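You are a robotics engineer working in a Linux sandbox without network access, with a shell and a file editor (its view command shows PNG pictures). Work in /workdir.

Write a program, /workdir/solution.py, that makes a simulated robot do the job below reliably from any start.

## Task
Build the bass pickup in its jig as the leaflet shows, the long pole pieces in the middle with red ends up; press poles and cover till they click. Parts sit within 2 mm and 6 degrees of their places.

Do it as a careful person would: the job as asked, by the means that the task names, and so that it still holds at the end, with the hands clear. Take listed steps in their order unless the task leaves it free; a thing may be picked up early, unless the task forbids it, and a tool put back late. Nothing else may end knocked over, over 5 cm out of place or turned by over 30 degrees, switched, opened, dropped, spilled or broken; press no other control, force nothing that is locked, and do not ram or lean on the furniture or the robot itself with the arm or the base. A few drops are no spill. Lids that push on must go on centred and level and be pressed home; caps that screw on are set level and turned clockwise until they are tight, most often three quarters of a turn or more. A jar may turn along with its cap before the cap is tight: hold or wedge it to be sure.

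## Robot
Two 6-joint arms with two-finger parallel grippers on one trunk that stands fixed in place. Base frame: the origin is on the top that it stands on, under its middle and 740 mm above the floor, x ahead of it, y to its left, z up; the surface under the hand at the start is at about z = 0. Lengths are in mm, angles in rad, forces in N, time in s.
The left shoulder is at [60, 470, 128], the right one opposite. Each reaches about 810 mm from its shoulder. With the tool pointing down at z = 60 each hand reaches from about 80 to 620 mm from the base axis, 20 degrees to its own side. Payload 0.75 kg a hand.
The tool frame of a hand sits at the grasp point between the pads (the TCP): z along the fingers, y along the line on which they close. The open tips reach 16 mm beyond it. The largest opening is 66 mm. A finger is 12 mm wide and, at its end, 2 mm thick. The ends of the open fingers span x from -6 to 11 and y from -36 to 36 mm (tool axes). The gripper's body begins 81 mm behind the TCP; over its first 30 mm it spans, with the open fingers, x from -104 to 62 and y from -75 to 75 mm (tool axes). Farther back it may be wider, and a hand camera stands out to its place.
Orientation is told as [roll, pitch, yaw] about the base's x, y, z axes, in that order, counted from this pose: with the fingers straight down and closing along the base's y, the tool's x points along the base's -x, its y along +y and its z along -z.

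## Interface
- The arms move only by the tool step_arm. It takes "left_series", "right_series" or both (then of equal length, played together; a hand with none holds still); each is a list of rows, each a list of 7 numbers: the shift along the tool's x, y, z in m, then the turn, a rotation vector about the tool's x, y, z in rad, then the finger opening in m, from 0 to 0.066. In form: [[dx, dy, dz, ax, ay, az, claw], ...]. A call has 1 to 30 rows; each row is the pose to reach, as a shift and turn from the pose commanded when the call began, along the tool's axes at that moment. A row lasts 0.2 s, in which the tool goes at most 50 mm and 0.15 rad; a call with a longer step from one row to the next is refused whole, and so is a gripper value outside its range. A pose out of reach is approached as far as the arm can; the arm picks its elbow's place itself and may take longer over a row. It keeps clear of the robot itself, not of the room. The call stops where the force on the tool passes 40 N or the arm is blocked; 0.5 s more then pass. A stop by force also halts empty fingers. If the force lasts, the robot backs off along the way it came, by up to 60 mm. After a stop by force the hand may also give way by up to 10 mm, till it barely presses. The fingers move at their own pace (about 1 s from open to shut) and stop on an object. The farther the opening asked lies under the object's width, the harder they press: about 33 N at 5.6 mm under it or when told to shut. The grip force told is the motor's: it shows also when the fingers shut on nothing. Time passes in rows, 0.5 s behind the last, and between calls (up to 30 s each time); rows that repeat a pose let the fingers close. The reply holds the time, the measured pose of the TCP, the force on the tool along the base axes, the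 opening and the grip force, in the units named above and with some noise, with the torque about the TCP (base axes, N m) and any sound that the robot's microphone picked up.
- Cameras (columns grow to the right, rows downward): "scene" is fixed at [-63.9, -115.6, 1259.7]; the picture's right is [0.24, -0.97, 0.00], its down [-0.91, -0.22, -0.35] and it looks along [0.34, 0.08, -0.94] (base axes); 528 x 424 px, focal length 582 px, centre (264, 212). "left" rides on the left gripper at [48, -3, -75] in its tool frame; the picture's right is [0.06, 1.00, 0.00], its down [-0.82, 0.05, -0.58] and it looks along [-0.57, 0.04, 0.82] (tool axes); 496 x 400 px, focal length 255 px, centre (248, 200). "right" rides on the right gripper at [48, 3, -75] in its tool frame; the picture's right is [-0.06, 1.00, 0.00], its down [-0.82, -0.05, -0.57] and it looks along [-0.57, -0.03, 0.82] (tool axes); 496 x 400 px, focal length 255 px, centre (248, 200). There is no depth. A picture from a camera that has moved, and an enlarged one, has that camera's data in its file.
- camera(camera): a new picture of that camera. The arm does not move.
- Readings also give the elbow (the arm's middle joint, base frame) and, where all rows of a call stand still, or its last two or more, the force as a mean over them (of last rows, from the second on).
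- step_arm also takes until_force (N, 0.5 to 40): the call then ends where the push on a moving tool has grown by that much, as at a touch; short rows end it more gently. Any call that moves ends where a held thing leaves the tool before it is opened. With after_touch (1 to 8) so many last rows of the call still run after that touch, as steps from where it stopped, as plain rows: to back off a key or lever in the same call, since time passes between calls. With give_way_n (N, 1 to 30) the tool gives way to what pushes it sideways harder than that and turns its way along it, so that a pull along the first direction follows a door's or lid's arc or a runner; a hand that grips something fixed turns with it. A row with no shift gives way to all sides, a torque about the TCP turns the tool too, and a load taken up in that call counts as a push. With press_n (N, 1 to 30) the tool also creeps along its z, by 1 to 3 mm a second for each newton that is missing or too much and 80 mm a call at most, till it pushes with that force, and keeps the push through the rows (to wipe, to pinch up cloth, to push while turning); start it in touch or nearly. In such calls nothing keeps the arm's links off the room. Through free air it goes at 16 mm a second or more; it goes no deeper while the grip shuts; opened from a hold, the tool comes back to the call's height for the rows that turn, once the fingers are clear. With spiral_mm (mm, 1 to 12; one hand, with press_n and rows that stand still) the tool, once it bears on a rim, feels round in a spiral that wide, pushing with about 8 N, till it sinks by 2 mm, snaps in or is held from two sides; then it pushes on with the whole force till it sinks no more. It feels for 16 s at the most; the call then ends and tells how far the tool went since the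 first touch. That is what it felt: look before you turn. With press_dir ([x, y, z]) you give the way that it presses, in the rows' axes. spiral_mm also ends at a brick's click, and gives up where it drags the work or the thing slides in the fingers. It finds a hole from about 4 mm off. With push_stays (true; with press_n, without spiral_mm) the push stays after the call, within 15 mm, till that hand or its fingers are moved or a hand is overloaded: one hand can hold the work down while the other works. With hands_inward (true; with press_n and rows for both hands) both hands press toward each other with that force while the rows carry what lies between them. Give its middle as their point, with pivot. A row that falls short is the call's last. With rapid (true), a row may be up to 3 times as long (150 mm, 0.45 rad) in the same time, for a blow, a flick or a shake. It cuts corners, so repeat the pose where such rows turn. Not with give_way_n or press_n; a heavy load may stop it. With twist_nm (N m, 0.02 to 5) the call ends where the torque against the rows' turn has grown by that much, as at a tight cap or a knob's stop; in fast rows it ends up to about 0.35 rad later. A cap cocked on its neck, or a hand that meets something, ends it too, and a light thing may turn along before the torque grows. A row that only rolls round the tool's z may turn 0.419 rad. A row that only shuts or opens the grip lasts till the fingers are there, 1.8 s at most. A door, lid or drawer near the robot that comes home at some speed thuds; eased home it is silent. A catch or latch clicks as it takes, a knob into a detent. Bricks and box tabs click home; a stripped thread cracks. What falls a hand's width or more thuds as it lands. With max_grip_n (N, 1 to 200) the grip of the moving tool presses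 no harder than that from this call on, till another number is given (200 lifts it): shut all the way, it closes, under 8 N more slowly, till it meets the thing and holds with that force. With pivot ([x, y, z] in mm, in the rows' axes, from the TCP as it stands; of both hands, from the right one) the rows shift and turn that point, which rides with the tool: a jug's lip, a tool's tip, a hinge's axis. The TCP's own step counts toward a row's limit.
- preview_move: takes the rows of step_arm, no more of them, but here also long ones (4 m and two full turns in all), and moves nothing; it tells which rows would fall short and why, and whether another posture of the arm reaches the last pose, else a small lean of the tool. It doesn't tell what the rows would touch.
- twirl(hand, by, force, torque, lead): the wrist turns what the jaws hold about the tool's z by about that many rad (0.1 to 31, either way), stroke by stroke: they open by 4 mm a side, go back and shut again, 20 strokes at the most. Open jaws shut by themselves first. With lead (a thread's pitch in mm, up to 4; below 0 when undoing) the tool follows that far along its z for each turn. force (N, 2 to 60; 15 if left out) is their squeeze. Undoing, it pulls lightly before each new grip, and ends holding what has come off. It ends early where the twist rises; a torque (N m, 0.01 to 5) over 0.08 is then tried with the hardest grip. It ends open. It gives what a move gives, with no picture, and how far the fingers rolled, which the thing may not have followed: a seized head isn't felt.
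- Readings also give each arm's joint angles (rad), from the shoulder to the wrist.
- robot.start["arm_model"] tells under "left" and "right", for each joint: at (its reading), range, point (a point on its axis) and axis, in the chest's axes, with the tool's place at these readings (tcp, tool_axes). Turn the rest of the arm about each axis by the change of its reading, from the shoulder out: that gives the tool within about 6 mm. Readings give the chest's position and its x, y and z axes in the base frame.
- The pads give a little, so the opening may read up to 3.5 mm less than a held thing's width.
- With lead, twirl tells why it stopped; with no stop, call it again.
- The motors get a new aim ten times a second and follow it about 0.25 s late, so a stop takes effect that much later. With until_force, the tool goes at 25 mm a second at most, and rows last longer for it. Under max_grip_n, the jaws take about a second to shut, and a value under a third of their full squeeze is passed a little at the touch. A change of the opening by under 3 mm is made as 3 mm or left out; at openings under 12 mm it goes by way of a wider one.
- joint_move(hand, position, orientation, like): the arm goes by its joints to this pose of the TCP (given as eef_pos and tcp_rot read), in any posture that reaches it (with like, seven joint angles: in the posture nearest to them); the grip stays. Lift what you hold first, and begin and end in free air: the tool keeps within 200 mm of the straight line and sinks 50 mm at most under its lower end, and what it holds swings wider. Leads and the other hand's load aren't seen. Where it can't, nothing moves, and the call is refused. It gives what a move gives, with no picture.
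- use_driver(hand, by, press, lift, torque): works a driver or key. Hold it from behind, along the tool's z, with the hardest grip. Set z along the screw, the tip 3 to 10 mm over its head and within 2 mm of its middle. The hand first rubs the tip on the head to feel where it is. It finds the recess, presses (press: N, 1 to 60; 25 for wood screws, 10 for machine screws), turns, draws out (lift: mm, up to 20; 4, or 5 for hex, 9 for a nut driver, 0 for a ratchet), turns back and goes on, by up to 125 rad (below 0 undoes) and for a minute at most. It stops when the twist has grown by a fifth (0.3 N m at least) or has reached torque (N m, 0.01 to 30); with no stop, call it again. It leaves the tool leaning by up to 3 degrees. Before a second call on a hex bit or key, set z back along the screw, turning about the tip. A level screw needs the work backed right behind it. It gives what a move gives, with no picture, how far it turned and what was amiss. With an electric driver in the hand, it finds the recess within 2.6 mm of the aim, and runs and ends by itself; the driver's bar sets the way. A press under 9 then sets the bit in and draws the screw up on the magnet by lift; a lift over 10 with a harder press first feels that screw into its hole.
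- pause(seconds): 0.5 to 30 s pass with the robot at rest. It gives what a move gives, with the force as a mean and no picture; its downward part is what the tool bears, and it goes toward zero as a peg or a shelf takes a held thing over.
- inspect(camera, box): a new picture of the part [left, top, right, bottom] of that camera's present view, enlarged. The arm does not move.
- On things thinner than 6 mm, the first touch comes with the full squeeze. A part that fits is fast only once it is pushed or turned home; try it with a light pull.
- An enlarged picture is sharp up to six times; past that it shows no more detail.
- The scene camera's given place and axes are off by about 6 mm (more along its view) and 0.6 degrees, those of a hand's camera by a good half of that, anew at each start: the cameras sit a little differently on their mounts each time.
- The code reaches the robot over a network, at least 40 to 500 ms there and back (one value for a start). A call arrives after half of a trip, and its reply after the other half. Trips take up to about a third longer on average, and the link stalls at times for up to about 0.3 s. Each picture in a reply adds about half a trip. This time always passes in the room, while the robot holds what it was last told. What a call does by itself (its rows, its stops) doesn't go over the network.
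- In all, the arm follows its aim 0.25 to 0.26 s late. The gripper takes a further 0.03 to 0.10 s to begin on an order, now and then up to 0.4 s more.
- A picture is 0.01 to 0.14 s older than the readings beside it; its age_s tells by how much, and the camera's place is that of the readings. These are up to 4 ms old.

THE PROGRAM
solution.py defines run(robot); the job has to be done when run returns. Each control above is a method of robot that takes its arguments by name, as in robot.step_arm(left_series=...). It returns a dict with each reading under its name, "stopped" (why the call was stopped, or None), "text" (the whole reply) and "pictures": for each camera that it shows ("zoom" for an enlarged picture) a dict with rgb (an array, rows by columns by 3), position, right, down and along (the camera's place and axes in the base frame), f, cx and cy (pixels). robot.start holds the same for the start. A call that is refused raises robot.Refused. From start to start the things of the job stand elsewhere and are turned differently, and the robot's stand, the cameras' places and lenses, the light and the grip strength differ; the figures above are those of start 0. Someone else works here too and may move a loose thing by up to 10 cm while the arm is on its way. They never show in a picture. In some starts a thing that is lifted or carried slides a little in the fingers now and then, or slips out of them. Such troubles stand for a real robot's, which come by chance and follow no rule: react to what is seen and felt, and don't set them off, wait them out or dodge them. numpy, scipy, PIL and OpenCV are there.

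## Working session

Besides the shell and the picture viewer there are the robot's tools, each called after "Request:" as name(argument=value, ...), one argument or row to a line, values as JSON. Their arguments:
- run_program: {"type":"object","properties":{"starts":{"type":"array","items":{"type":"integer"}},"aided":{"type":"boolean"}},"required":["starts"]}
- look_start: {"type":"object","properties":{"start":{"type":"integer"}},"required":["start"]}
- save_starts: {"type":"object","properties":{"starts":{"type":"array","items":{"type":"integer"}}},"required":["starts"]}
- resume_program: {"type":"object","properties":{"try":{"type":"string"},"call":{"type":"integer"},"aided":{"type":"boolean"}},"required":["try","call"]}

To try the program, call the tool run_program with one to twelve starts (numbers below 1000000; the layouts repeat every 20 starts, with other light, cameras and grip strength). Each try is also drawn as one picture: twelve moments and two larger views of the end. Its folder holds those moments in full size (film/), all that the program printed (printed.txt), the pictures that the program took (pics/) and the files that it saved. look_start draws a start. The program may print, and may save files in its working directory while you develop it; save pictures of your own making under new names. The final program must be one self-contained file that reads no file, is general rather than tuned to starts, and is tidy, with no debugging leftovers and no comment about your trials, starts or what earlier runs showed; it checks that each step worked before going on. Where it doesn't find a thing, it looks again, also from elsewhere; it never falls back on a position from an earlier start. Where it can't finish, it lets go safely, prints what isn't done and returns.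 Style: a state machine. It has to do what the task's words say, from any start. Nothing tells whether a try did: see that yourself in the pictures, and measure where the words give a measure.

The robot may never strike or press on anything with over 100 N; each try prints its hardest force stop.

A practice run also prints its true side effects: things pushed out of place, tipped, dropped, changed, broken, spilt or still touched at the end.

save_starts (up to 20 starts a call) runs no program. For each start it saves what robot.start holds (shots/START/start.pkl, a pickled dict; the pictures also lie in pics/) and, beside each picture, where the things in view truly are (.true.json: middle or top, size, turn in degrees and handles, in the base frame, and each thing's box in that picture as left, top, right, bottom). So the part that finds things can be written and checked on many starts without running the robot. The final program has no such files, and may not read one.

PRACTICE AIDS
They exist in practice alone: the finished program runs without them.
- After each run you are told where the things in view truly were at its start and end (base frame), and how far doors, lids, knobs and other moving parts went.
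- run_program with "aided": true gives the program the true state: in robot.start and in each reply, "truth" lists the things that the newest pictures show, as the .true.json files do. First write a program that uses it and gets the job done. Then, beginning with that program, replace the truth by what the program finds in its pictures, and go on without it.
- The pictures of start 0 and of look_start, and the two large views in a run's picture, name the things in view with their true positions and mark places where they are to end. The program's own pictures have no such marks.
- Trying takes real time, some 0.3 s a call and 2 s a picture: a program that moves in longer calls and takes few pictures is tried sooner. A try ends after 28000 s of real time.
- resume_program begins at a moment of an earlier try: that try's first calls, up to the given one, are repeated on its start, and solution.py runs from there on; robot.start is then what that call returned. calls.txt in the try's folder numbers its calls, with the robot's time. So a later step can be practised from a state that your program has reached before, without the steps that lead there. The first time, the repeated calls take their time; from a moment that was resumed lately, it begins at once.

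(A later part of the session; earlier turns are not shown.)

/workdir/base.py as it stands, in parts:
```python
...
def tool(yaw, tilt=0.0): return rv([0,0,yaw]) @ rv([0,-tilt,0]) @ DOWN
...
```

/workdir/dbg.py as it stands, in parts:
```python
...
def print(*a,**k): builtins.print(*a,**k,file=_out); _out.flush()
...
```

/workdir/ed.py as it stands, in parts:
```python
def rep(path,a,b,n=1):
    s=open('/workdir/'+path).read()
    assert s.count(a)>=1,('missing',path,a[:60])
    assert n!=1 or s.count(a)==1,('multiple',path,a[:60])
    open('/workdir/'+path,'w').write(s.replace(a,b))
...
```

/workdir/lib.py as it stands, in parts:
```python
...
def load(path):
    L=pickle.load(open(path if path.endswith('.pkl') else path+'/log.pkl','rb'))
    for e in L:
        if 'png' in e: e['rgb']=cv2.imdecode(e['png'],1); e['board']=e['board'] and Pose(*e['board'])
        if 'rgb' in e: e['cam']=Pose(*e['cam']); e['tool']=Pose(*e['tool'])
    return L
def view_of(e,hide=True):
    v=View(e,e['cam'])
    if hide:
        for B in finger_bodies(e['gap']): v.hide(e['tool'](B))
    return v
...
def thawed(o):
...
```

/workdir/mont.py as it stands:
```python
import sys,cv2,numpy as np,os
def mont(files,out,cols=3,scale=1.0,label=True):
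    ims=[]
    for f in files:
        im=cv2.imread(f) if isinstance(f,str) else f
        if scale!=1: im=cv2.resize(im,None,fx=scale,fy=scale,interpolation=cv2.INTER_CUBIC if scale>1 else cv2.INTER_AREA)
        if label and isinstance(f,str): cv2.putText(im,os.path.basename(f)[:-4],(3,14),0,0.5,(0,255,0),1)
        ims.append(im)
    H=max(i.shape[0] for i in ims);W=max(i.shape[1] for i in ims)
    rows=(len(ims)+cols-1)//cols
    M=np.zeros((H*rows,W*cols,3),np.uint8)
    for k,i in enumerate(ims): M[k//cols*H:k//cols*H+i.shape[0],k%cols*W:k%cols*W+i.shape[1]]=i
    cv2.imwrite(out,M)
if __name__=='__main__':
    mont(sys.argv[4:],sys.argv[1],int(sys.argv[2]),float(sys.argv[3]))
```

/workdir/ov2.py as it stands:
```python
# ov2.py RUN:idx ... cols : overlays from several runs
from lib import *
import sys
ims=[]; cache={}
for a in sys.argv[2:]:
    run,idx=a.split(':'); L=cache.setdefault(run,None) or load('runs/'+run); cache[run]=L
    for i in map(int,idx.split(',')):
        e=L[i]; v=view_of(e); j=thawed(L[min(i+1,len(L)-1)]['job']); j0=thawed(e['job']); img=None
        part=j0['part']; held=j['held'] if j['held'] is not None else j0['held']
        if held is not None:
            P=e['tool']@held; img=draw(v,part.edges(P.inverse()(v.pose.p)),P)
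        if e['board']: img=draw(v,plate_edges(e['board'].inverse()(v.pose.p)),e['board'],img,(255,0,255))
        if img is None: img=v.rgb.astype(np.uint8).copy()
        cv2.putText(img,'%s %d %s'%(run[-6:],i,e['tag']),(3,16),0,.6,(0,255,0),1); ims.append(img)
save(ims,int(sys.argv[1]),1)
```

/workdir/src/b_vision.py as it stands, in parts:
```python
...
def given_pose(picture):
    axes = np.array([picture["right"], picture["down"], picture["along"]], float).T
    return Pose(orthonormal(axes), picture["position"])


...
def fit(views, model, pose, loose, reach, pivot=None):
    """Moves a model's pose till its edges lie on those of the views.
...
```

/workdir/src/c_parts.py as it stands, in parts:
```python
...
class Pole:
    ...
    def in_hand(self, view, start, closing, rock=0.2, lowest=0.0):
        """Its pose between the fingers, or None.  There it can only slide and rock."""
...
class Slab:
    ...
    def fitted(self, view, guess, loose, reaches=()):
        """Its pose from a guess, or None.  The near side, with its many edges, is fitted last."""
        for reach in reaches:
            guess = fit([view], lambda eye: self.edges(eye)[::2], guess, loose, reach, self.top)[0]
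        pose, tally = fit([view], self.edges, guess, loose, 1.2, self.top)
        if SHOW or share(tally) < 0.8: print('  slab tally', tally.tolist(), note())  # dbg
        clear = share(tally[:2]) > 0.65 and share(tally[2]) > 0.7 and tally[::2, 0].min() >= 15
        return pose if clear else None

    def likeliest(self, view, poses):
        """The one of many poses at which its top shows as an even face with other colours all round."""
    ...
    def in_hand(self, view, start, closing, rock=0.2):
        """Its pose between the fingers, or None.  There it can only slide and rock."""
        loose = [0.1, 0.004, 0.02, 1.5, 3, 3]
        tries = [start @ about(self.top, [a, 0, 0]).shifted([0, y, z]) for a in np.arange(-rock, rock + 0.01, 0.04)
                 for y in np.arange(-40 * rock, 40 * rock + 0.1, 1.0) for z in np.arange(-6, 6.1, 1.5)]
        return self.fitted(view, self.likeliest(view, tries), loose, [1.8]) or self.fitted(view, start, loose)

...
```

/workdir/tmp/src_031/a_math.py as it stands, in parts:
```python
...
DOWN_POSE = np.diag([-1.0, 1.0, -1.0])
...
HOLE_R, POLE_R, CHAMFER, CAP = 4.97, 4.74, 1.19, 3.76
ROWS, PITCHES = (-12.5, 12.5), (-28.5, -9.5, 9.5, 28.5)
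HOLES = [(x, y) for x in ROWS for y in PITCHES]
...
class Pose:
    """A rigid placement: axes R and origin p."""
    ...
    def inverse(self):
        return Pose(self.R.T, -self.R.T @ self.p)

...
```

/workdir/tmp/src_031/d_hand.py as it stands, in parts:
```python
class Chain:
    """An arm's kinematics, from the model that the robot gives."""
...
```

View /workdir/tmp/m.png

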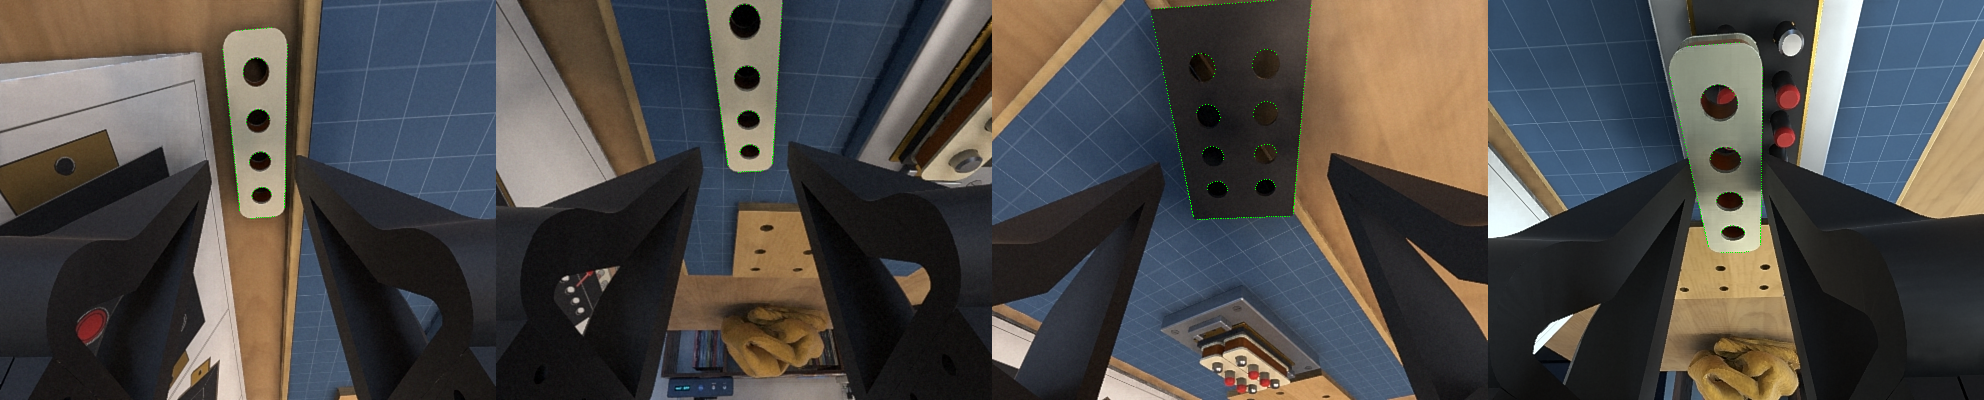

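```bash
cd /workdir && python3 - <<'E'
from ed import *
rep('src/c_parts.py','''        pose, tally = fit([view], self.edges, guess, loose, 1.2, self.top)
''','''        guess = self.likeliest(view, [guess @ Pose(p=[0, y, 0]) for y in np.subtract(PITCHES, PITCHES[1])[:3]])
        pose, tally = fit([view], self.edges, guess, loose, 1.2, self.top)
''')
rep('src/c_parts.py','''for y in np.subtract(PITCHES, PITCHES[1])[:3]])''','''for y in (0, PITCH, -PITCH)])''')
rep('src/a_math.py','''ROWS, PITCHES = (-12.5, 12.5), (-28.5, -9.5, 9.5, 28.5)''','''ROWS, PITCH, PITCHES = (-12.5, 12.5), 19.0, (-28.5, -9.5, 9.5, 28.5)''')
E
time python3 t18.py 1 | cut -c1-200 | tail -60; for s in 7 17; do echo == $s; grep -v "^ placed\|^ hold\|^ grasp" runs/031_start$s/dbg.txt | cut -c1-260 | grep -B2 -A1 "MISS\|ADRIFT\|no fix" | head -70; done
```

```text
FAIL 029_start7:163 coil near    [[9, 63], [21, 56], [12, 36]] ;   [[88, 109], [0, 13], [20, 40]] ;   [[6, 60], [0, 56], [10, 35]] ;   [[8, 62], [24, 56], [13, 37]] ;   [[85, 125],
 miss 031_start3:150 coil hand    [[92, 113], [0, 13], [12, 51]] ;
{('coil', 'near'): [40, 1, 0, 0, 0.4], ('coil', 'hand'): [150, 0, 1, 0, 0.1], ('cover', 'near'): [8, 0, 0, 0, 0.1], ('cover', 'hand'): [96, 0, 0, 0, 0.2]}
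== 7
 hover [ 0.44 -0.7   0.  ] 18.7 askew 0.020 #46 t199
 aim [0.06 0.63] 2.9 askew 0.008 -1.4/-0 -0.4/1 0.1/0 0.2/-1 -0.2/-1 -0.4/0 -0.8/2 0.1/4 0.2/7 0.2/7 0.1/7 0.1/7 0.2/6 0.6/9 0.9/9 1.0/9 1.1/9 1.2/11 IN 1.2 [-0.17  0.65] [  8.2 -11.7  11. ] #48 t200
 MISS #48 t200
  slid [-2.38  0.06  0.79] -6.0 #49 t223
 hover [ 2.77 -2.12  0.  ] 26.8 askew 0.013 #51 t228
 aim [-1.08 -0.59] 2.1 askew 0.022 -2.1/0 0.0/-0 0.0/-1 -0.1/-1 -0.1/0 0.2/2 0.2/4 0.3/4 0.3/3 0.3/4 0.3/4 0.3/6 0.4/6 0.4/7 0.4/7 0.5/8 0.5/9 0.5/9 0.4/10 0.6/11 IN 0.6 [ 0.74 -0.99] [ 11.3 -11.5  10.8] #53 t229
 MISS #53 t229
 hover [ 3.34 -1.49  0.  ] 25.4 askew 0.017 #56 t254
--
 hover [-2.66 -0.56  0.  ] 25.3 askew 0.022 #70 t326
 aim [-0.19 -0.19] 2.6 askew 0.004 -1.3/2 -0.5/2 0.6/2 0.7/1 0.6/2 0.4/2 0.3/3 0.4/4 0.8/6 0.8/9 0.9/10 0.8/12 IN 0.8 [ 0.62 -1.68] [ 6.5 -7.8 12. ] #72 t327
 MISS #72 t327
 hover [0.24 0.13 0.  ] 25.6 askew 0.009 #75 t350
 aim [ 0.51 -0.74] 1.7 askew 0.012 -0.1/5 0.2/8 0.2/5 0.4/12 IN 0.4 [ 0.75 -1.16] [  7.5 -10.2  11.6] #77 t355
 MISS #77 t355
 hover [ 1.65 -0.79  0.  ] 26.5 askew 0.012 #80 t372
 aim [-0.39  1.03] 1.6 askew 0.002 -1.7/2 -1.8/3 -1.9/4 1.0/4 1.1/2 1.1/4 0.9/5 1.0/4 1.1/11 IN 1.1 [ 0.42 -1.39] [ 4.1 -5.9 10.7] #82 t375
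 MISS #82 t375
 hover [ 0.8  -0.45  0.  ] 25.7 askew 0.004 #85 t397
--
 hover [-1.31 -0.38  0.  ] 25.2 askew 0.002 #137 t633
 aim [0.15 1.12] 2.8 askew 0.007 -0.8/5 -0.8/8 -0.8/7 -0.7/11 IN -0.7 [ 1.69 -0.4 ] [ 6.  -5.9 11.2] #139 t638
 MISS #139 t638
 hover [ 1.96 -1.79  0.  ] 26.5 askew 0.012 #142 t654
 aim [0.67 1.  ] 1.7 askew 0.007 -0.6/8 -0.6/7 -0.6/9 -0.5/9 -0.5/10 -0.4/11 IN -0.4 [ 0.59 -0.1 ] [  9.4 -10.6  10.7] #144 t658
 MISS #144 t658
 hover [ 1.72 -1.78  0.  ] 25.8 askew 0.010 #147 t676
 aim [-0.82  0.1 ] 0.9 askew 0.008 -0.6/2 -0.5/2 -0.1/1 -0.0/4 -0.0/6 -0.1/7 -0.3/8 -0.4/9 0.0/11 IN 0.0 [ 0.52 -2.  ] [ 5.7 -7.5 10.7] #149 t679
 MISS #149 t679
  slid [ 1.04  0.07 -0.47] 7.2 #150 t695
--
  slid [-0.78 -0.05  1.03] -0.4 #154 t711
 aim [0.15 0.61] 1.5 askew 0.009 -1.2/4 -0.6/6 -0.6/7 -0.5/8 -0.5/9 -0.5/9 -0.5/10 -0.4/10 -0.4/10 -0.1/9 -0.1/11 -0.1/12 IN -0.1 [-0.4   0.47] [ 6.5 -4.  11.5] #154 t711
 MISS #154 t711
 hover [ 2.29 -1.53  0.  ] 24.9 askew 0.010 #157 t735
--
 hover [0.4  0.83 0.  ] 25.7 askew 0.010 #180 t816
 aim [-0.   -0.57] 2.4 askew 0.007 -1.6/6 -0.7/5 0.2/9 0.3/10 0.4/12 IN 0.4 [ 1.14 -1.01] [ 7.6 -9.8 12.2] #182 t820
 MISS #182 t820
 hover [ 2.44 -0.92  0.  ] 27.7 askew 0.008 #185 t835
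 aim [-0.34  0.86] 2.0 askew 0.025 -1.9/2 -1.8/2 -1.9/4 -0.9/3 -0.1/6 -0.1/7 0.0/6 -0.1/9 0.1/11 IN 0.1 [ 1.36 -1.62] [ 7.3 -7.3 11.3] #187 t843
 MISS #187 t843
 hover [ 0.77 -1.28  0.  ] 26.8 askew 0.009 #190 t865
--
 hover [-1.65 -0.41  0.  ] 19.8 askew 0.025 #204 t939
 aim [-0.99 -0.56] 2.1 askew 0.012 -1.0/0 -1.1/0 -1.1/-0 -0.8/2 0.5/0 0.5/2 0.6/4 0.5/6 0.5/5 0.5/7 0.4/8 0.5/8 0.6/9 0.9/11 0.9/11 1.0/12 1.1/13 1.1/13 1.0/15 IN 1.0 [0.12 0.63] [ 9.9 11.4 14.7] #206 t943
 MISS #206 t943
 hover [ 0.94 -0.2   0.  ] 18.8 askew 0.017 #209 t970
== 17
-2.8/6 -2.9/6 -2.9/8 -2.9/9 -2.9/10 -2.7/12   BLOCKED (array([ 1.3 , -0.69,  0.  ]), 2.6620634814543784) #67 t342
  GONE #81 t407
  ADRIFT None ['time: 411.8', 'left hand out of reach, approached as far as the arm can: row 11 (row 11: the arm is stretched; short by 4.0 mm and 0.105 rad)', "left joints allow a turn about the tool's z of: [3.84, -2.094]"] [-18.18 -16.52  26.24] #81 t407
 fix left [-2.48 -2.99 -1.41] #82 t411
--
  BLOCKED (array([ 1.31, -1.17,  0.  ]), 8.00555407531835) #107 t511
  GONE #120 t574
  ADRIFT None ['time: 578.6', 'left hand out of reach, approached as far as the arm can: row 11 (row 11: the arm is stretched; short by 4.0 mm and 0.105 rad)', "left joints allow a turn about the tool's z of: [3.84, -2.094]"] [-14.88 -15.99  34.85] #120 t574
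 fix left [-1.44 -4.8  -0.57] #121 t578
  BLOCKED (array([ 2.22, -0.08,  0.  ]), 6.536447616333739) #134 t619
  ADRIFT None ['time: 645.0', 'left hand out of reach, approached as far as the arm can: row 11 (row 11: the arm is stretched; short by 4.0 mm and 0.105 rad)', "left joints allow a turn about the tool's z of: [4.014, -2.094]"] [-18.4  -14.71  35.37] #134 t619
 fix left [-2.1  -3.98 -0.29] #135 t645
  ADRIFT None ['time: 648.5', 'left hand out of reach, approached as far as the arm can: row 2 (row 2: joint 5 at its end (1 is at the shoulder); short by 3.0 mm and 0.052 rad)', "left joints allow a turn about the tool's z of: [3.84, -2.269]"] [ 40.78 -29.3  
  ADRIFT None ['time: 649.4', 'left hand out of reach, approached as far as the arm can: row 1 (row 1: joint 5 at its end (1 is at the shoulder); short by 3.0 mm and 0.087 rad)', "left joints allow a turn about the tool's z of: [3.84, -2.269]"] [38.6  -4.8   1
  ADRIFT None ['time: 650.3', 'left hand out of reach, approached as far as the arm can: row 1 (row 1: joint 5 at its end (1 is at the shoulder); short by 4.0 mm and 0.087 rad)', "left joints allow a turn about the tool's z of: [3.84, -2.269]"] [38.06 -4.64  8
  GONE #137 t650
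  ADRIFT None ['time: 653.8', 'left hand out of reach, approached as far as the arm can: row 5 (row 5: joint 5 at its end (1 is at the shoulder); short by 5.0 mm and 0.07 rad)', "left joints allow a turn about the tool's z of: [3.316, -2.618]"] [  6.58 -22.51 
 no fix [[61, 113], [4, 37], [41, 43], [22, 28]] #142 t664
 no fix [[68, 110], [13, 45], [27, 38], [0, 63]] #142 t664
  GONE #150 t690
real	1m52.385s
user	1m48.878s
sys	0m5.539s
```

```bash
cd /workdir && cat t11.py mv.py; python3 t11.py 031 | cut -c1-200 | tail -70
```

```text
import re,glob,sys,numpy as np
np.set_printoptions(precision=2,suppress=True,linewidth=190)
rows=[]
for d in sorted(glob.glob('runs/%s_start*'%sys.argv[1])):
    T=open(d+'/dbg.txt').read()
    for p in T.split('PART ')[1:]:
        k=int(p.split()[0])
        if 'pole' not in p.split('\n')[0]: continue
        for n,m in enumerate(re.finditer(r' aim \[(.*?)\] (\S+) askew (\S+) (.*?)IN (\S+) \[(.*?)\] \[(.*?)\].*\n(  .*\n)*?(  top .*| MISS)',p)):
            tr=[tuple(map(float,x.split('/'))) for x in m[4].split()]
            print(d.split('start')[1].rjust(2),k,n,'aim',np.array(m[1].split(),float),'IN',m[5],np.array(m[6].split(),float),'F',np.array(m[7].split(),float).round(0),'n',len(tr),m[9].strip()[:48].replace('array',''))
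import pickle,sys,numpy as np
np.set_printoptions(precision=1,suppress=True,linewidth=190)
M=pickle.load(open(sys.argv[1]+'/moves.pkl','rb')); a,b=float(sys.argv[2]),float(sys.argv[3])
for m in M:
    if a<=m['t']<=b:
        R,p=m['pose']; print('%s %s t%.1f n%d'%(m['tag'][:6],m['side'][0],m['t'],m['n']),'cmd',m['cmd'],'rd-cmd',m['read']-m['cmd'],'tip',p+R@[2.6,0,16],'q-c',(m['q']-m['c'])*1000,'f',m['f'].round(0),'g%.1f'%m['gap'])
 0 0 0 aim [0.44 0.67] IN 4.0 [-0.19 -0.32] F [  9. -14.   1.] n 11 top (([-0.64, -0.79,  0.64]), 1.6)
 0 1 0 aim [0.47 0.18] IN 3.2 [-0.33  0.23] F [ 7. -9.  3.] n 10 top (([-0.27, -0.85,  0.92]), 0.7)
 0 2 0 aim [-0.25 -0.03] IN 3.6 [-0.29  0.24] F [ 6. -9.  2.] n 10 top (([-0.18, -0.18,  0.85]), 1.7)
 0 3 0 aim [-0.44  0.44] IN 4.0 [0.28 0.34] F [-2.  3.  3.] n 5 top (([ 0.76, -0.8 ,  0.67]), 1.0)
 0 4 0 aim [0.55 0.43] IN 3.2 [-0.07  0.02] F [  9. -13.   0.] n 8 top (([-0.05, -0.75,  1.11]), 0.7)
 0 5 0 aim [-0.01 -0.52] IN 3.2 [-0.    0.18] F [  9. -15.   3.] n 8 top (([-0.35,  0.48,  1.82]), 1.1)
 0 6 0 aim [-0.88 -0.75] IN 1.3 [ 1.1  -0.67] F [ 1. -0. 11.] n 9 MISS
 0 6 1 aim [1.21 0.62] IN 3.1 [-0.1 -0. ] F [0. 1. 5.] n 5 top (([-0.11, -0.52,  1.15]), 0.7)
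 0 7 0 aim [0.29 0.62] IN 2.9 [0.51 0.92] F [ 1. -0.  4.] n 3 top (([ 0.28, -0.13,  1.59]), 0.5)
17 0 0 aim [-0.53  0.14] IN 3.7 [-0.25  0.07] F [  7. -10.   4.] n 13 top (([-0.42, -0.32,  0.5 ]), 1.0)
17 1 0 aim [-0.83  0.38] IN 3.0 [0.72 0.31] F [  8. -11.   2.] n 11 top (([0.43, 0.16, 1.55]), 1.1)
17 2 0 aim [0.43 0.17] IN 3.8 [ 0.55 -1.09] F [ 10. -12.   7.] n 21 top (([ 0.54, -0.96,  0.29]), 2.8)
 2 0 0 aim [-0.59 -0.06] IN 3.3 [-0.24 -0.47] F [  8. -13.   2.] n 12 top (([-0.11, -0.06,  0.48]), 1.3)
 2 1 0 aim [-1.12 -0.59] IN 3.7 [ 0.01 -1.1 ] F [  6. -10.   8.] n 10 top (([-0.01, -0.65,  0.32]), 1.9)
 2 2 0 aim [0.38 0.72] IN 3.2 [-0.3  -0.59] F [ 4. -6.  4.] n 15 top (([-0.02, -0.47,  0.65]), 1.3)
 2 3 0 aim [0.23 0.15] IN 3.4 [-0.71 -0.64] F [ 2. -6.  8.] n 5 top (([-0.67, -0.39,  0.46]), 1.2)
 2 4 0 aim [-0.19  0.71] IN 3.1 [-0.16 -0.48] F [ 12. -17.   2.] n 17 top (([-0.14,  0.16,  0.53]), 2.4)Traceback (most recent call last):
  File "/workdir/t11.py", line 10, in <module>
    tr=[tuple(map(float,x.split('/'))) for x in m[4].split()]
        ~~~~~^^^^^^^^^^^^^^^^^^^^^^^^^
ValueError: could not convert string to float: '[heard:'
```

```bash
cd /workdir && sed -i "s|T=open(d+'/dbg.txt').read()|T=re.sub(r'\\\\[heard.*?\\\\]','',open(d+'/dbg.txt').read())|" t11.py && python3 t11.py 031 | cut -c1-200 | tail -40; python3 mv.py runs/031_start7 620 640 | cut -c1-200; grep -ho "\[heard[^]]*\]" runs/03[01]*/dbg.txt | sort | uniq -c
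```

```text
 2 5 0 aim [-0.17 -0.13] IN 3.8 [-0.39 -0.56] F [  8. -14.   7.] n 18 top (([0.05, 0.75, 0.53]), 1.7)
 2 6 0 aim [-0.07 -0.57] IN 2.9 [ 0.17 -1.03] F [ 6. -7. 11.] n 6 top (([ 0.55, -0.77,  1.15]), 0.4)
 2 7 0 aim [-0.73 -0.15] IN 3.2 [-0.05 -0.55] F [ 2. -1.  9.] n 6 top (([0.15, 0.35, 0.92]), 1.1)
 3 0 0 aim [-0.45 -0.14] IN 3.0 [-0.75 -0.03] F [  8. -13.   0.] n 9 top (([-1.35, -0.01,  1.11]), 1.3)
 3 1 0 aim [-0.48  0.26] IN 3.2 [-0.39  0.5 ] F [ 10. -15.   4.] n 13 top (([-0.92,  2.25,  2.56]), 5.4)
 3 2 0 aim [-0.59 -0.1 ] IN 2.9 [ 0.41 -0.3 ] F [  6. -10.   2.] n 13 top (([ 0.43, -0.79,  1.29]), 1.7)
 3 3 0 aim [ 0.57 -0.02] IN 3.0 [-0.74 -0.1 ] F [-1.  0.  2.] n 9 top (([-0.67, -0.87,  1.29]), 1.1)
 3 4 0 aim [-0.14  0.35] IN 2.9 [-0.21  0.54] F [  8. -14.  -0.] n 12 top (([-0.29,  0.62,  1.84]), 1.7)
 3 5 0 aim [ 0.74 -0.11] IN 3.2 [ 1.02 -1.73] F [ 7. -9.  9.] n 19 top (([ 0.76, -1.18,  1.8 ]), 0.9)
 3 6 0 aim [-0.55 -0.3 ] IN 3.5 [ 0.85 -0.35] F [ 4. -2. 12.] n 8 top (([ 1.21, -0.91,  0.93]), 0.7)
 3 7 0 aim [0.37 1.13] IN 0.6 [ 0.91 -1.59] F [ 4. -3. 11.] n 7 MISS
 3 7 1 aim [0.58 0.53] IN 3.5 [-0.3   0.47] F [-2.  3.  4.] n 5 top (([-0.7 ,  0.87,  1.31]), 1.9)
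 5 0 0 aim [0.66 0.84] IN 4.1 [ 0.35 -0.31] F [  8. -12.   1.] n 11 top (([ 0.05, -0.55,  1.11]), 1.2)
 5 1 0 aim [-0.81  0.21] IN 3.1 [0.1  0.22] F [ 2. -2.  3.] n 10 top (([-0.17,  0.4 ,  1.27]), 1.2)
 5 2 0 aim [0.56 0.42] IN 3.5 [-0.33  0.35] F [-3.  5.  4.] n 5 top (([-0.5 ,  0.04,  0.89]), 1.5)
 5 3 0 aim [-0.58  0.3 ] IN 3.2 [-0.27  0.87] F [-3.  6.  3.] n 2 top (([-0.32,  0.23,  1.2 ]), 1.2)
 5 4 0 aim [-0.64  0.26] IN 3.5 [ 1.1  -0.31] F [ 6. -8.  4.] n 13 top (([ 0.85, -0.66,  1.25]), 1.2)
 5 5 0 aim [0.37 0.34] IN 3.4 [ 0.13 -0.81] F [ 6. -9.  5.] n 13 top (([-0.06, -1.02,  1.54]), 1.8)
 5 6 0 aim [0.51 0.63] IN 1.0 [0.06 0.75] F [-5.  8. 11.] n 5 MISS
 5 6 1 aim [0.15 0.26] IN 3.1 [-0.05  0.24] F [-3.  6.  8.] n 10 top (([-0.1 ,  0.32,  1.78]), 0.7)
 5 7 0 aim [ 0.82 -1.06] IN 3.6 [-0.22  0.58] F [0. 0. 5.] n 5 top (([-0.06, -0.12,  0.72]), 1.6)
 7 0 0 aim [0.79 0.18] IN 3.6 [-0.82 -0.34] F [  8. -13.   1.] n 8 top (([ 0.46, -1.54,  0.45]), 0.6)
 7 1 0 aim [-1.   -0.65] IN 3.0 [-0.39  0.06] F [-1. -1.  5.] n 5 top (([ 0.77, -0.85,  1.07]), 0.5)
 7 2 0 aim [0.06 0.63] IN 1.2 [-0.17  0.65] F [  8. -12.  11.] n 18 MISS
 7 2 1 aim [-1.08 -0.59] IN 0.6 [ 0.74 -0.99] F [ 11. -12.  11.] n 20 MISS
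 7 2 2 aim [-0.55  0.06] IN 4.1 [-1.21  0.92] F [ 10. -14.   4.] n 13 top (([-0.04,  0.51, -0.08]), 2.1)
 7 3 0 aim [-0.19 -0.19] IN 0.8 [ 0.62 -1.68] F [ 6. -8. 12.] n 12 MISS
 7 3 1 aim [ 0.51 -0.74] IN 0.4 [ 0.75 -1.16] F [  8. -10.  12.] n 4 MISS
 7 3 2 aim [-0.39  1.03] IN 1.1 [ 0.42 -1.39] F [ 4. -6. 11.] n 9 MISS
 7 3 3 aim [-0.09 -0.38] IN 3.2 [-0.79  0.42] F [ 1. -1.  4.] n 4 top (([ 0.83, -0.54, -0.01]), 1.0)
 7 4 0 aim [-0.18  0.22] IN 3.0 [-0.01 -1.21] F [  6. -11.   5.] n 16 top (([ 0.53, -0.95,  1.6 ]), 1.0)
 7 5 0 aim [ 0.05 -0.3 ] IN 3.3 [-0.3  -0.22] F [  7. -12.   2.] n 8 top (([ 0.6 , -0.85,  0.54]), 1.4)
 7 6 0 aim [0.15 1.12] IN -0.7 [ 1.69 -0.4 ] F [ 6. -6. 11.] n 4 MISS
 7 6 1 aim [0.67 1.  ] IN -0.4 [ 0.59 -0.1 ] F [  9. -11.  11.] n 6 MISS
 7 6 2 aim [-0.82  0.1 ] IN 0.0 [ 0.52 -2.  ] F [ 6. -8. 11.] n 9 MISS
 7 6 3 aim [0.15 0.61] IN -0.1 [-0.4   0.47] F [ 6. -4. 12.] n 12 MISS
 7 6 4 aim [-0.55  0.15] IN 3.1 [ 0.24 -1.  ] F [ 3. -3. 10.] n 8 top (([ 0.62, -0.04,  1.44]), 0.5)
 7 7 0 aim [-0.   -0.57] IN 0.4 [ 1.14 -1.01] F [  8. -10.  12.] n 5 MISS
 7 7 1 aim [-0.34  0.86] IN 0.1 [ 1.36 -1.62] F [ 7. -7. 11.] n 9 MISS
 7 7 2 aim [ 0.16 -0.92] IN 3.1 [-0.53  0.47] F [0. 2. 7.] n 3 top (([ 0.51, -0.51,  0.95]), 0.1)
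take l t620.0 n1 cmd [384.5  80.7  51.8] rd-cmd [ -3.5   3.7 -12.5] tip [372.   72.9  24.9] q-c [  0.6  21.5   1.4 -13.5  12.8  12.9] f [-2.  3. -7.] g8.0
take l t620.8 n1 cmd [384.2  80.5  54.8] rd-cmd [ -3.4   3.6 -14.2] tip [371.7  72.7  26.2] q-c [  0.8  25.8  -0.3 -14.6  13.7  13. ] f [-2.  3. -7.] g8.0
take l t621.6 n1 cmd [384.1  80.4  57.8] rd-cmd [ -3.7   3.8 -16.8] tip [371.3  72.8  26.6] q-c [  0.3  31.    0.4 -11.5  12.8   9.3] f [ 2. -1. -8.] g8.0
take l t622.4 n1 cmd [384.2  80.3  60.8] rd-cmd [ -3.7   3.8 -17.5] tip [371.3  72.7  28.9] q-c [  0.6  32.5  -0.3 -12.8  13.8  11.9] f [-0.  1. -8.] g8.0
take l t623.1 n1 cmd [384.3  80.2  63.8] rd-cmd [ -3.8   3.8 -17.2] tip [371.3  72.7  32.2] q-c [  0.8  31.6   0.1 -12.9  14.3  12.3] f [-0.  0. -9.] g8.0
take l t623.9 n1 cmd [384.4  80.2  66.8] rd-cmd [ -4.1   3.6 -18.1] tip [371.1  72.5  34.3] q-c [  2.2  33.    0.5 -14.6  13.2  15.8] f [-1.  1. -9.] g8.0
take l t624.7 n1 cmd [384.7  80.3  69.8] rd-cmd [ -4.7   3.6 -17.8] tip [370.8  72.6  37.7] q-c [  2.2  31.6   2.  -12.   14.3  10.3] f [-2.  0. -9.] g8.0
take l t625.9 n3 cmd [385.1  80.3 113.9] rd-cmd [ -5.3   3.2 -19.7] tip [370.5  72.4  80.1] q-c [ 3.9 28.5 14.  -6.3  5.2  3.4] f [-0.  0. -9.] g8.0
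carry l t627.7 n4 cmd [369.9 -29.9 134.3] rd-cmd [-0.5  0.9  1.5] tip [366.9 -39.3 120.6] q-c [-0.2  0.7 -8.2 -2.6 15.   3. ] f [-11.  16.  -4.] g8.0
carry l t628.5 n1 cmd [368.9 -29.5 123.3] rd-cmd [0.8 1.  5.6] tip [367.2 -38.7 113.6] q-c [ -1.4   2.2 -25.9  -9.2  33.1  11.3] f [ 4. -4.  6.] g8.0
carry l t629.3 n1 cmd [366.8 -29.1 112.3] rd-cmd [1.8 1.1 5.5] tip [366.2 -38.5 102.5] q-c [ -2.4  -0.3 -20.1  -9.2  24.6   9.8] f [ 3. -3.  6.] g8.0
carry l t630.1 n1 cmd [364.  -27.8 101.3] rd-cmd [1.3 0.7 4.3] tip [362.9 -37.9  90.3] q-c [ -1.9   1.8 -20.5  -8.5  26.2  11.5] f [ 4. -6.  6.] g8.0
carry l t630.9 n1 cmd [362.4 -26.3  92.8] rd-cmd [2.  0.4 4.6] tip [362.  -36.9  82.1] q-c [ -2.7   2.  -21.4  -8.2  24.9   9.2] f [ 3. -3.  5.] g8.0
carry l t631.6 n1 cmd [361.2 -25.3  88.3] rd-cmd [1.9 1.1 2.9] tip [360.6 -35.3  75.9] q-c [ -3.2   3.7 -19.8  -9.5  25.9   9.6] f [ 4. -3.  5.] g8.0
carry l t632.4 n1 cmd [360.1 -24.9  83.8] rd-cmd [2.2 0.  5.2] tip [359.9 -36.2  73.7] q-c [ -2.4   0.9 -21.1  -9.2  22.7  10.5] f [ 4. -2.  5.] g8.0
carry l t633.2 n1 cmd [359.4 -23.9  80.9] rd-cmd [1.5 0.2 3.3] tip [358.4 -35.   68.9] q-c [ -1.    2.7 -19.  -11.5  22.2  14. ] f [ 4. -4.  5.] g8.0
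insert l t634.4 n1 cmd [359.8 -23.3  78.4] rd-cmd [0.  0.7 1.9] tip [355.1 -33.5  64.6] q-c [  0.2   1.5 -12.7  -9.9  20.4  11. ] f [ 3. -2.  5.] g8.0
insert l t635.2 n1 cmd [361.2 -23.4  75.9] rd-cmd [-1.2  0.4  4.4] tip [355.4 -33.9  64.6] q-c [  2.9  -4.5 -10.4 -12.2  20.1  15.8] f [ 2. -2.  4.] g8.0
insert l t636.0 n1 cmd [362.5 -23.1  73.4] rd-cmd [-2.4 -0.1  5.3] tip [355.4 -34.1  63.1] q-c [  4.   -5.2 -12.3 -10.   24.9  12.6] f [-2.  2.  3.] g8.0
insert l t636.8 n1 cmd [363.5 -22.6  70.9] rd-cmd [-1.9 -0.9  6.5] tip [357.  -34.4  61.7] q-c [  4.8  -6.  -14.1 -11.8  22.4  14.3] f [ 2. -4.  6.] g8.0
insert l t637.6 n1 cmd [363.3 -21.8  68.4] rd-cmd [-1.7 -1.7  6.9] tip [357.  -34.4  59.6] q-c [  5.5  -4.  -19.  -13.1  24.9  16.6] f [ 2. -4.  5.] g8.0
insert l t638.4 n1 cmd [363.  -20.9  66.5] rd-cmd [-2.3 -1.4  5.8] tip [356.  -33.3  56.6] q-c [  5.4  -4.1 -15.  -10.3  22.6  13.7] f [ 2. -4.  5.] g8.0
insert l t639.5 n1 cmd [362.3 -20.3  64. ] rd-cmd [-1.4 -1.7  6.6] tip [355.6 -32.5  55.5] q-c [  4.3  -2.9 -20.  -11.1  26.5  14.4] f [ 2. -3.  6.] g8.0
     49 [heard: snap left_series]
      3 [heard: snap right_series]
```

```bash
cd /workdir && python3 ov2.py 4 031_start7:135,136,137,138,156,157,158,159; grep -n "#15[5-9]\|#16[01]" runs/031_start7/dbg.txt | cut -c1-250
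```

```text
90: hover [ 2.29 -1.53  0.  ] 24.9 askew 0.010 #157 t735
91: aim [-0.55  0.15] 2.6 askew 0.009 -0.7/5 -0.4/4 -0.3/6 -0.1/5 2.4/4 2.8/5 2.8/7 3.1/10 IN 3.1 [ 0.24 -1.  ] [ 2.9 -3.   9.7] #159 t738
```

View /workdir/tmp/m.png

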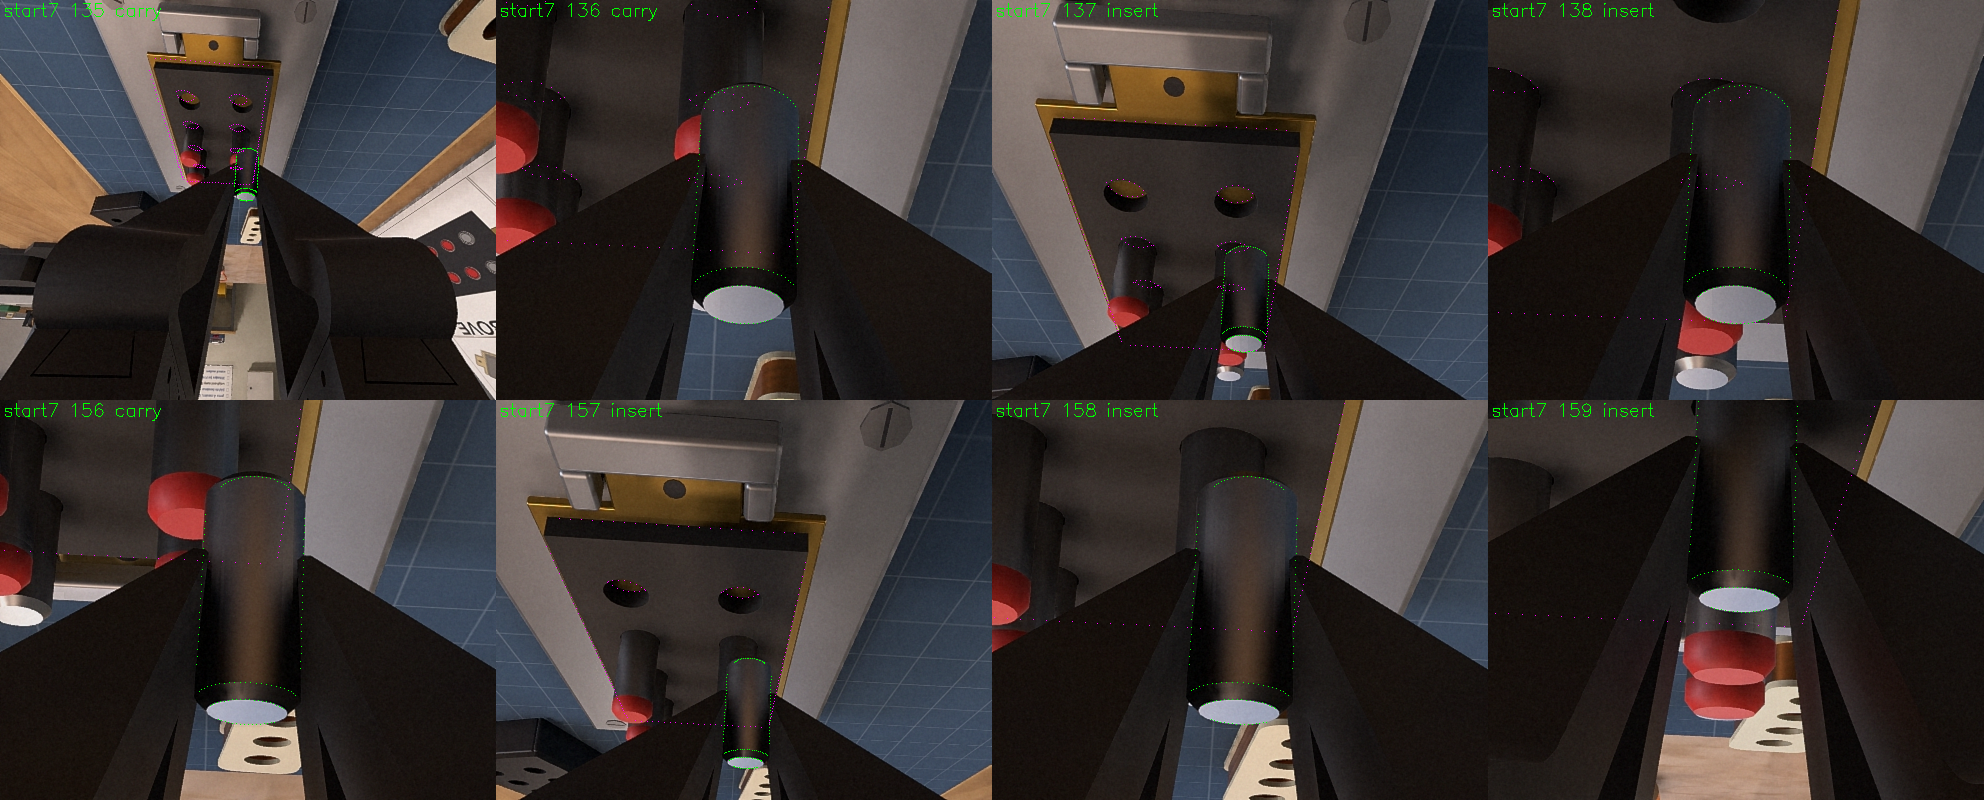

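```bash
cd /workdir && cat > t20.py <<'E'
from lib import *
import sys,io,contextlib
for run in sys.argv[1:]:
    L=load('runs/'+run); print(run)
    for i,e in enumerate(L[:-1]):
        j=thawed(e['job'])
        if e['tag']=='insert' and L[i+1]['tag']=='check' and isinstance(j['part'],Pole):
            part=j['part']; H=j['held']; B=j['board'].inverse(); P=B@e['tool']@H; v=view_of(e)
            Q=part.in_hand(v,e['tool']@H,e['tool'].R[:,1],lowest=10.0)
            Q=Q and B@Q
            print(i,part.name[0],'held axis',H.R[:,2],'p',H.p,'| foot',P.p-j['place'],'top',P(part.top)-j['place']-part.top,'| new',Q and (Q.p-j['place'],Q(part.top)-j['place']-part.top))
E
python3 t20.py 031_start7 031_start3 031_start5| sed 's/array//g'
```

```text
031_start7
20 l held axis [-0.46 -0.   -0.89] p [ 9.06  0.07 26.47] | foot [ 0.31 -0.94  0.85] top [ 0.34 -0.84  0.85] | new (([ 0.3 , -1.84,  0.45]), ([ 0.35, -1.57,  0.45]))
34 l held axis [-0.46 -0.   -0.89] p [ 7.94  0.03 27.28] | foot [ 0.79 -0.33  1.43] top [ 0.7  -0.23  1.43] | new (([ 0.79, -1.11,  1.07]), ([ 0.72, -0.9 ,  1.07]))
58 l held axis [-0.4  -0.01 -0.92] p [ 8.18  0.15 27.43] | foot [0.08 0.07 0.09] top [-0.04  0.83  0.08] | new (([ 0.  , -0.44, -0.06]), ([-0.01,  0.51, -0.08]))
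87 l held axis [-0.48  0.   -0.88] p [ 8.64  0.02 26.75] | foot [0.79 0.05 0.38] top [0.77 0.21 0.38] | new (([ 0.84, -1.03, -0.  ]), ([ 0.79, -0.59, -0.01]))
102 s held axis [-0.47 -0.   -0.88] p [ 9.44  0.   25.43] | foot [ 0.79 -1.48  1.57] top [ 0.44 -0.95  1.56] | new (([ 0.75, -1.23,  1.61]), ([ 0.46, -0.98,  1.6 ]))
118 s held axis [-0.47 -0.   -0.88] p [ 9.53  0.01 25.94] | foot [ 0.74 -0.52  0.88] top [ 0.52 -0.24  0.88] | new (([ 0.77, -1.39,  0.55]), ([ 0.54, -0.88,  0.54]))
159 s held axis [-0.6  -0.01 -0.8 ] p [ 9.85  0.17 23.58] | foot [ 0.76 -1.34  1.13] top [ 0.66 -1.02  1.13] | new (([ 0.62, -0.29,  1.44]), ([ 0.62, -0.08,  1.44]))
192 s held axis [-0.51 -0.   -0.86] p [11.82  0.03 24.73] | foot [ 0.47 -0.39  1.01] top [ 0.46 -0.4   1.01] | new (([ 0.48, -0.59,  0.95]), ([ 0.47, -0.55,  0.95]))
031_start3
20 l held axis [-0.44 -0.   -0.9 ] p [ 7.91  0.07 26.05] | foot [-0.9  -0.36  1.17] top [-1.34  0.14  1.16] | new (([-1.05, -0.51,  1.12]), ([-1.35, -0.  ,  1.11]))
34 l held axis [-0.44 -0.   -0.9 ] p [ 7.83  0.02 27.03] | foot [-0.45 -0.06  1.34] top [-0.75  0.52  1.34] | new (([-0.64, -0.2 ,  2.67]), ([-0.9 ,  2.25,  2.56]))
48 l held axis [-0.44 -0.   -0.9 ] p [ 8.09  0.08 26.88] | foot [ 0.61 -1.08  1.4 ] top [ 0.43 -0.57  1.39] | new (([ 0.6 , -1.52,  1.3 ]), ([ 0.43, -0.79,  1.29]))
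62 l held axis [-0.43 -0.   -0.9 ] p [ 9.23  0.03 28.  ] | foot [-0.58 -0.91  1.4 ] top [-0.7  -0.66  1.39] | new (([-0.5 , -1.35,  1.3 ]), ([-0.68, -0.87,  1.29]))
77 s held axis [-0.44 -0.   -0.9 ] p [ 8.    0.02 26.57] | foot [-0.16 -0.17  1.71] top [-0.28  0.44  1.7 ] | new (([-0.15, -0.03,  1.85]), ([-0.28,  0.62,  1.84]))
93 s held axis [-0.44 -0.   -0.9 ] p [ 8.75  0.02 27.87] | foot [ 1.19 -2.23  1.53] top [ 0.75 -1.42  1.51] | new (([ 1.11, -1.1 ,  1.81]), ([ 0.76, -1.18,  1.8 ]))
112 s held axis [-0.44 -0.   -0.9 ] p [ 8.46 -0.04 26.89] | foot [ 1.24 -1.17  0.83] top [ 1.2  -0.97  0.83] | new (([ 1.17, -0.65,  0.93]), ([ 1.2 , -0.92,  0.93]))
140 s held axis [-0.51  0.   -0.86] p [10.74 -0.05 27.19] | foot [-0.32 -0.03  1.12] top [-0.67  0.51  1.12] | new (([-0.22,  0.32,  1.32]), ([-0.69,  0.87,  1.31]))
031_start5
20 l held axis [-0.29  0.   -0.96] p [ 7.39  0.05 26.81] | foot [ 0.27 -1.22  0.7 ] top [ 0.06 -0.98  0.7 ] | new (([ 0.28, -1.06,  1.12]), ([ 0.04, -0.55,  1.11]))
34 l held axis [-0.29  0.   -0.96] p [ 7.38  0.03 27.46] | foot [ 0.04 -0.29  0.94] top [-0.15  0.05  0.94] | new (([ 0.12, -0.08,  1.28]), ([-0.16,  0.41,  1.27]))
48 l held axis [-0.29  0.   -0.96] p [ 7.32 -0.02 27.25] | foot [-0.35 -0.37  0.82] top [-0.5  -0.02  0.82] | new (([-0.33, -0.6 ,  0.9 ]), ([-0.5 ,  0.05,  0.89]))
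63 l held axis [-0.29  0.   -0.96] p [ 6.96  0.   27.47] | foot [-0.27  0.03  1.05] top [-0.32  0.1   1.05] | new (([-0.02, -0.22,  1.2 ]), ([-0.31,  0.23,  1.2 ]))
78 s held axis [-0.29  0.   -0.96] p [ 7.01  0.01 28.46] | foot [ 1.16 -1.3   1.03] top [ 0.88 -0.81  1.02] | new (([ 0.81, -0.23,  1.25]), ([ 0.84, -0.68,  1.25]))
94 s held axis [-0.3   0.   -0.95] p [ 8.13  0.01 26.81] | foot [ 0.21 -1.55  1.19] top [-0.1  -0.95  1.18] | new (([ 0.34, -0.47,  1.55]), ([-0.09, -1.02,  1.54]))
118 s held axis [-0.32  0.   -0.95] p [ 8.4  -0.05 26.79] | foot [0.08 0.05 1.73] top [-0.08  0.29  1.73] | new (([0.03, 0.1 , 1.78]), ([-0.09,  0.32,  1.78]))
141 s held axis [-0.29  0.   -0.96] p [ 8.2  -0.01 27.58] | foot [ 0.04 -0.23  0.87] top [-0.08  0.07  0.87] | new (([ 0.17, -0.68,  0.73]), ([-0.07, -0.11,  0.72]))
```

```bash
cd /workdir && cat > t21.py <<'E'
from lib import *
for s in range(20):
    S=pickle.load(open('shots/%d/start.pkl'%s,'rb')); out=[]
    for side in ('left','right'):
        c=Chain(S,side); axes = Rotation.from_euler("xyz", S[side + "_tcp_rot"]).as_matrix(); rd=Pose(axes@DOWN_POSE,S[side+'_eef_pos'])
        out+=[side[0],(c.tool.inverse()@rd).p,(c.tool.inverse()@given_pose(S['pictures'][side])).p]
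    print(s,S['chest position'],*out)
for run in sorted(glob.glob('runs/031_start*')):
    L=pickle.load(open(run+'/log.pkl','rb')); M=pickle.load(open(run+'/moves.pkl','rb')); D={}
    for m,n in zip(M,M[1:]):
        if n['pics']>m['pics'] and L[m['pics']]['side']==m['side']:
            e=L[m['pics']]; D.setdefault((m['side'],e['tag']),[]).append(Pose(*m['pose']).inverse()(e['tool'][1]))
    print(run,*[(k[0][0],k[1],len(d),np.median(d,0),np.std(d,0)) for k,d in D.items() if k[1] in('insert','find') and k[0]=='left'])
E
python3 t21.py | sed 's/array//g'
```

```text
0 [-0.2, -0.1, 128.2] l [-0.17  0.06  0.2 ] [ 48.34  -3.32 -74.21] r [-0.22  0.07  0.1 ] [ 47.44   2.7  -74.62]
1 [-0.1, 0.1, 127.9] l [ 0.14 -0.03 -0.1 ] [ 48.52  -3.47 -74.49] r [-0.01 -0.13  0.  ] [ 48.03   2.7  -74.69]
2 [0.1, 0.0, 127.9] l [ 0.1  0.  -0.1] [ 47.71  -2.54 -74.57] r [ 0.  -0.1 -0.1] [ 48.41   3.24 -74.56]
3 [-0.1, -0.0, 127.9] l [-0.17 -0.04 -0.1 ] [ 48.27  -3.33 -74.58] r [-0.13 -0.14 -0.1 ] [ 47.64   2.58 -74.71]
4 [0.2, -0.1, 128.1] l [0.02 0.06 0.2 ] [ 47.39  -2.59 -74.47] r [-0.03  0.07 -0.  ] [ 47.93   3.48 -74.48]
5 [-0.0, 0.1, 128.0] l [-0.05 -0.13  0.1 ] [ 48.37  -3.28 -74.52] r [ 0.19 -0.03 -0.1 ] [ 47.67   2.44 -74.66]
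6 [0.1, -0.0, 128.0] l [ 0.13 -0.14  0.1 ] [ 47.87  -2.5  -74.38] r [ 0.17  0.16 -0.  ] [ 48.47   3.21 -74.7 ]
7 [-0.1, 0.0, 128.0] l [-0.27 -0.14  0.1 ] [ 47.51  -3.65 -74.03] r [-0.22  0.25 -0.1 ] [ 47.15   3.03 -74.77]
8 [0.0, -0.1, 128.0] l [0.01 0.17 0.1 ] [ 47.25  -2.65 -74.1 ] r [ 0.15 -0.03  0.  ] [ 47.99   3.53 -74.67]
9 [0.0, -0.1, 127.9] l [-0.07  0.16 -0.2 ] [ 47.91  -3.52 -74.42] r [-0.03  0.26 -0.  ] [ 47.7    2.94 -74.73]
10 [-0.0, 0.0, 127.9] l [ 0.03 -0.13 -0.1 ] [ 48.22  -3.31 -74.31] r [-0.13 -0.04  0.1 ] [ 47.66   2.8  -74.94]
11 [0.1, -0.0, 128.1] l [ 0.1 -0.   0.1] [ 48.7   -3.26 -74.3 ] r [ 0.1 -0.   0. ] [ 47.99   2.62 -74.56]
12 [0.1, 0.1, 127.9] l [ 0.03 -0.04 -0.1 ] [ 48.4   -3.49 -74.32] r [ 0.27 -0.24 -0.1 ] [ 47.77   2.24 -74.65]
13 [-0.0, -0.1, 127.9] l [ 0.04  0.16 -0.2 ] [ 47.86  -3.43 -74.43] r [-0.01  0.17 -0.2 ] [ 47.51   2.87 -74.82]
14 [0.1, 0.1, 128.0] l [ 0.33 -0.14  0.  ] [ 47.45  -2.74 -74.3 ] r [-0.02 -0.13  0.1 ] [ 48.08   3.42 -74.69]
15 [0.1, 0.0, 127.9] l [-0.07  0.16  0.1 ] [ 48.18  -2.35 -74.63] r [ 0.08  0.17 -0.2 ] [ 48.61   2.87 -74.57]
16 [-0.0, 0.0, 127.9] l [ 0.13  0.16 -0.1 ] [ 48.6   -2.92 -74.43] r [-0.12 -0.03 -0.1 ] [ 47.86   2.27 -74.66]
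17 [0.0, -0.1, 128.1] l [0.03 0.26 0.  ] [ 47.83  -3.2  -74.3 ] r [0.08 0.26 0.1 ] [ 47.71   2.81 -74.57]
18 [-0.1, -0.1, 128.0] l [ 0.12  0.17 -0.2 ] [ 47.46  -3.58 -74.44] r [-0.13  0.06  0.1 ] [ 47.41   2.78 -74.64]
19 [-0.1, -0.2, 128.1] l [-0.07  0.07  0.  ] [ 47.56  -3.23 -74.36] r [0.07 0.27 0.1 ] [ 47.41   3.24 -74.64]
runs/031_start0 ('l', 'find', 8, ([-0.79, -0.04, -0.19]), ([0.14, 0.12, 0.12])) ('l', 'insert', 18, ([-0.69,  0.07,  0.3 ]), ([0.14, 0.23, 0.18]))
runs/031_start17 ('l', 'find', 69, ([-0.32, -0.02, -0.14]), ([0.17, 0.17, 0.19])) ('l', 'insert', 6, ([-0.15,  0.14,  0.19]), ([0.17, 0.19, 0.17]))
runs/031_start2 ('l', 'find', 8, ([0.41, 0.12, 0.28]), ([0.14, 0.13, 0.09])) ('l', 'insert', 16, ([0.71, 0.05, 0.04]), ([0.1 , 0.13, 0.14]))
runs/031_start3 ('l', 'find', 8, ([-0.63, -0.09, -0.01]), ([0.06, 0.11, 0.14])) ('l', 'insert', 18, ([-0.64,  0.12,  0.29]), ([0.21, 0.16, 0.21]))
runs/031_start5 ('l', 'find', 8, ([-0.63, -0.13, -0.09]), ([0.1, 0.2, 0.2])) ('l', 'insert', 18, ([-0.75,  0.04,  0.2 ]), ([0.22, 0.17, 0.25]))
runs/031_start7 ('l', 'find', 8, ([-0.49,  0.71, -0.11]), ([0.15, 0.11, 0.12])) ('l', 'insert', 39, ([-0.19,  1.06,  0.39]), ([0.2 , 0.17, 0.26]))
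```

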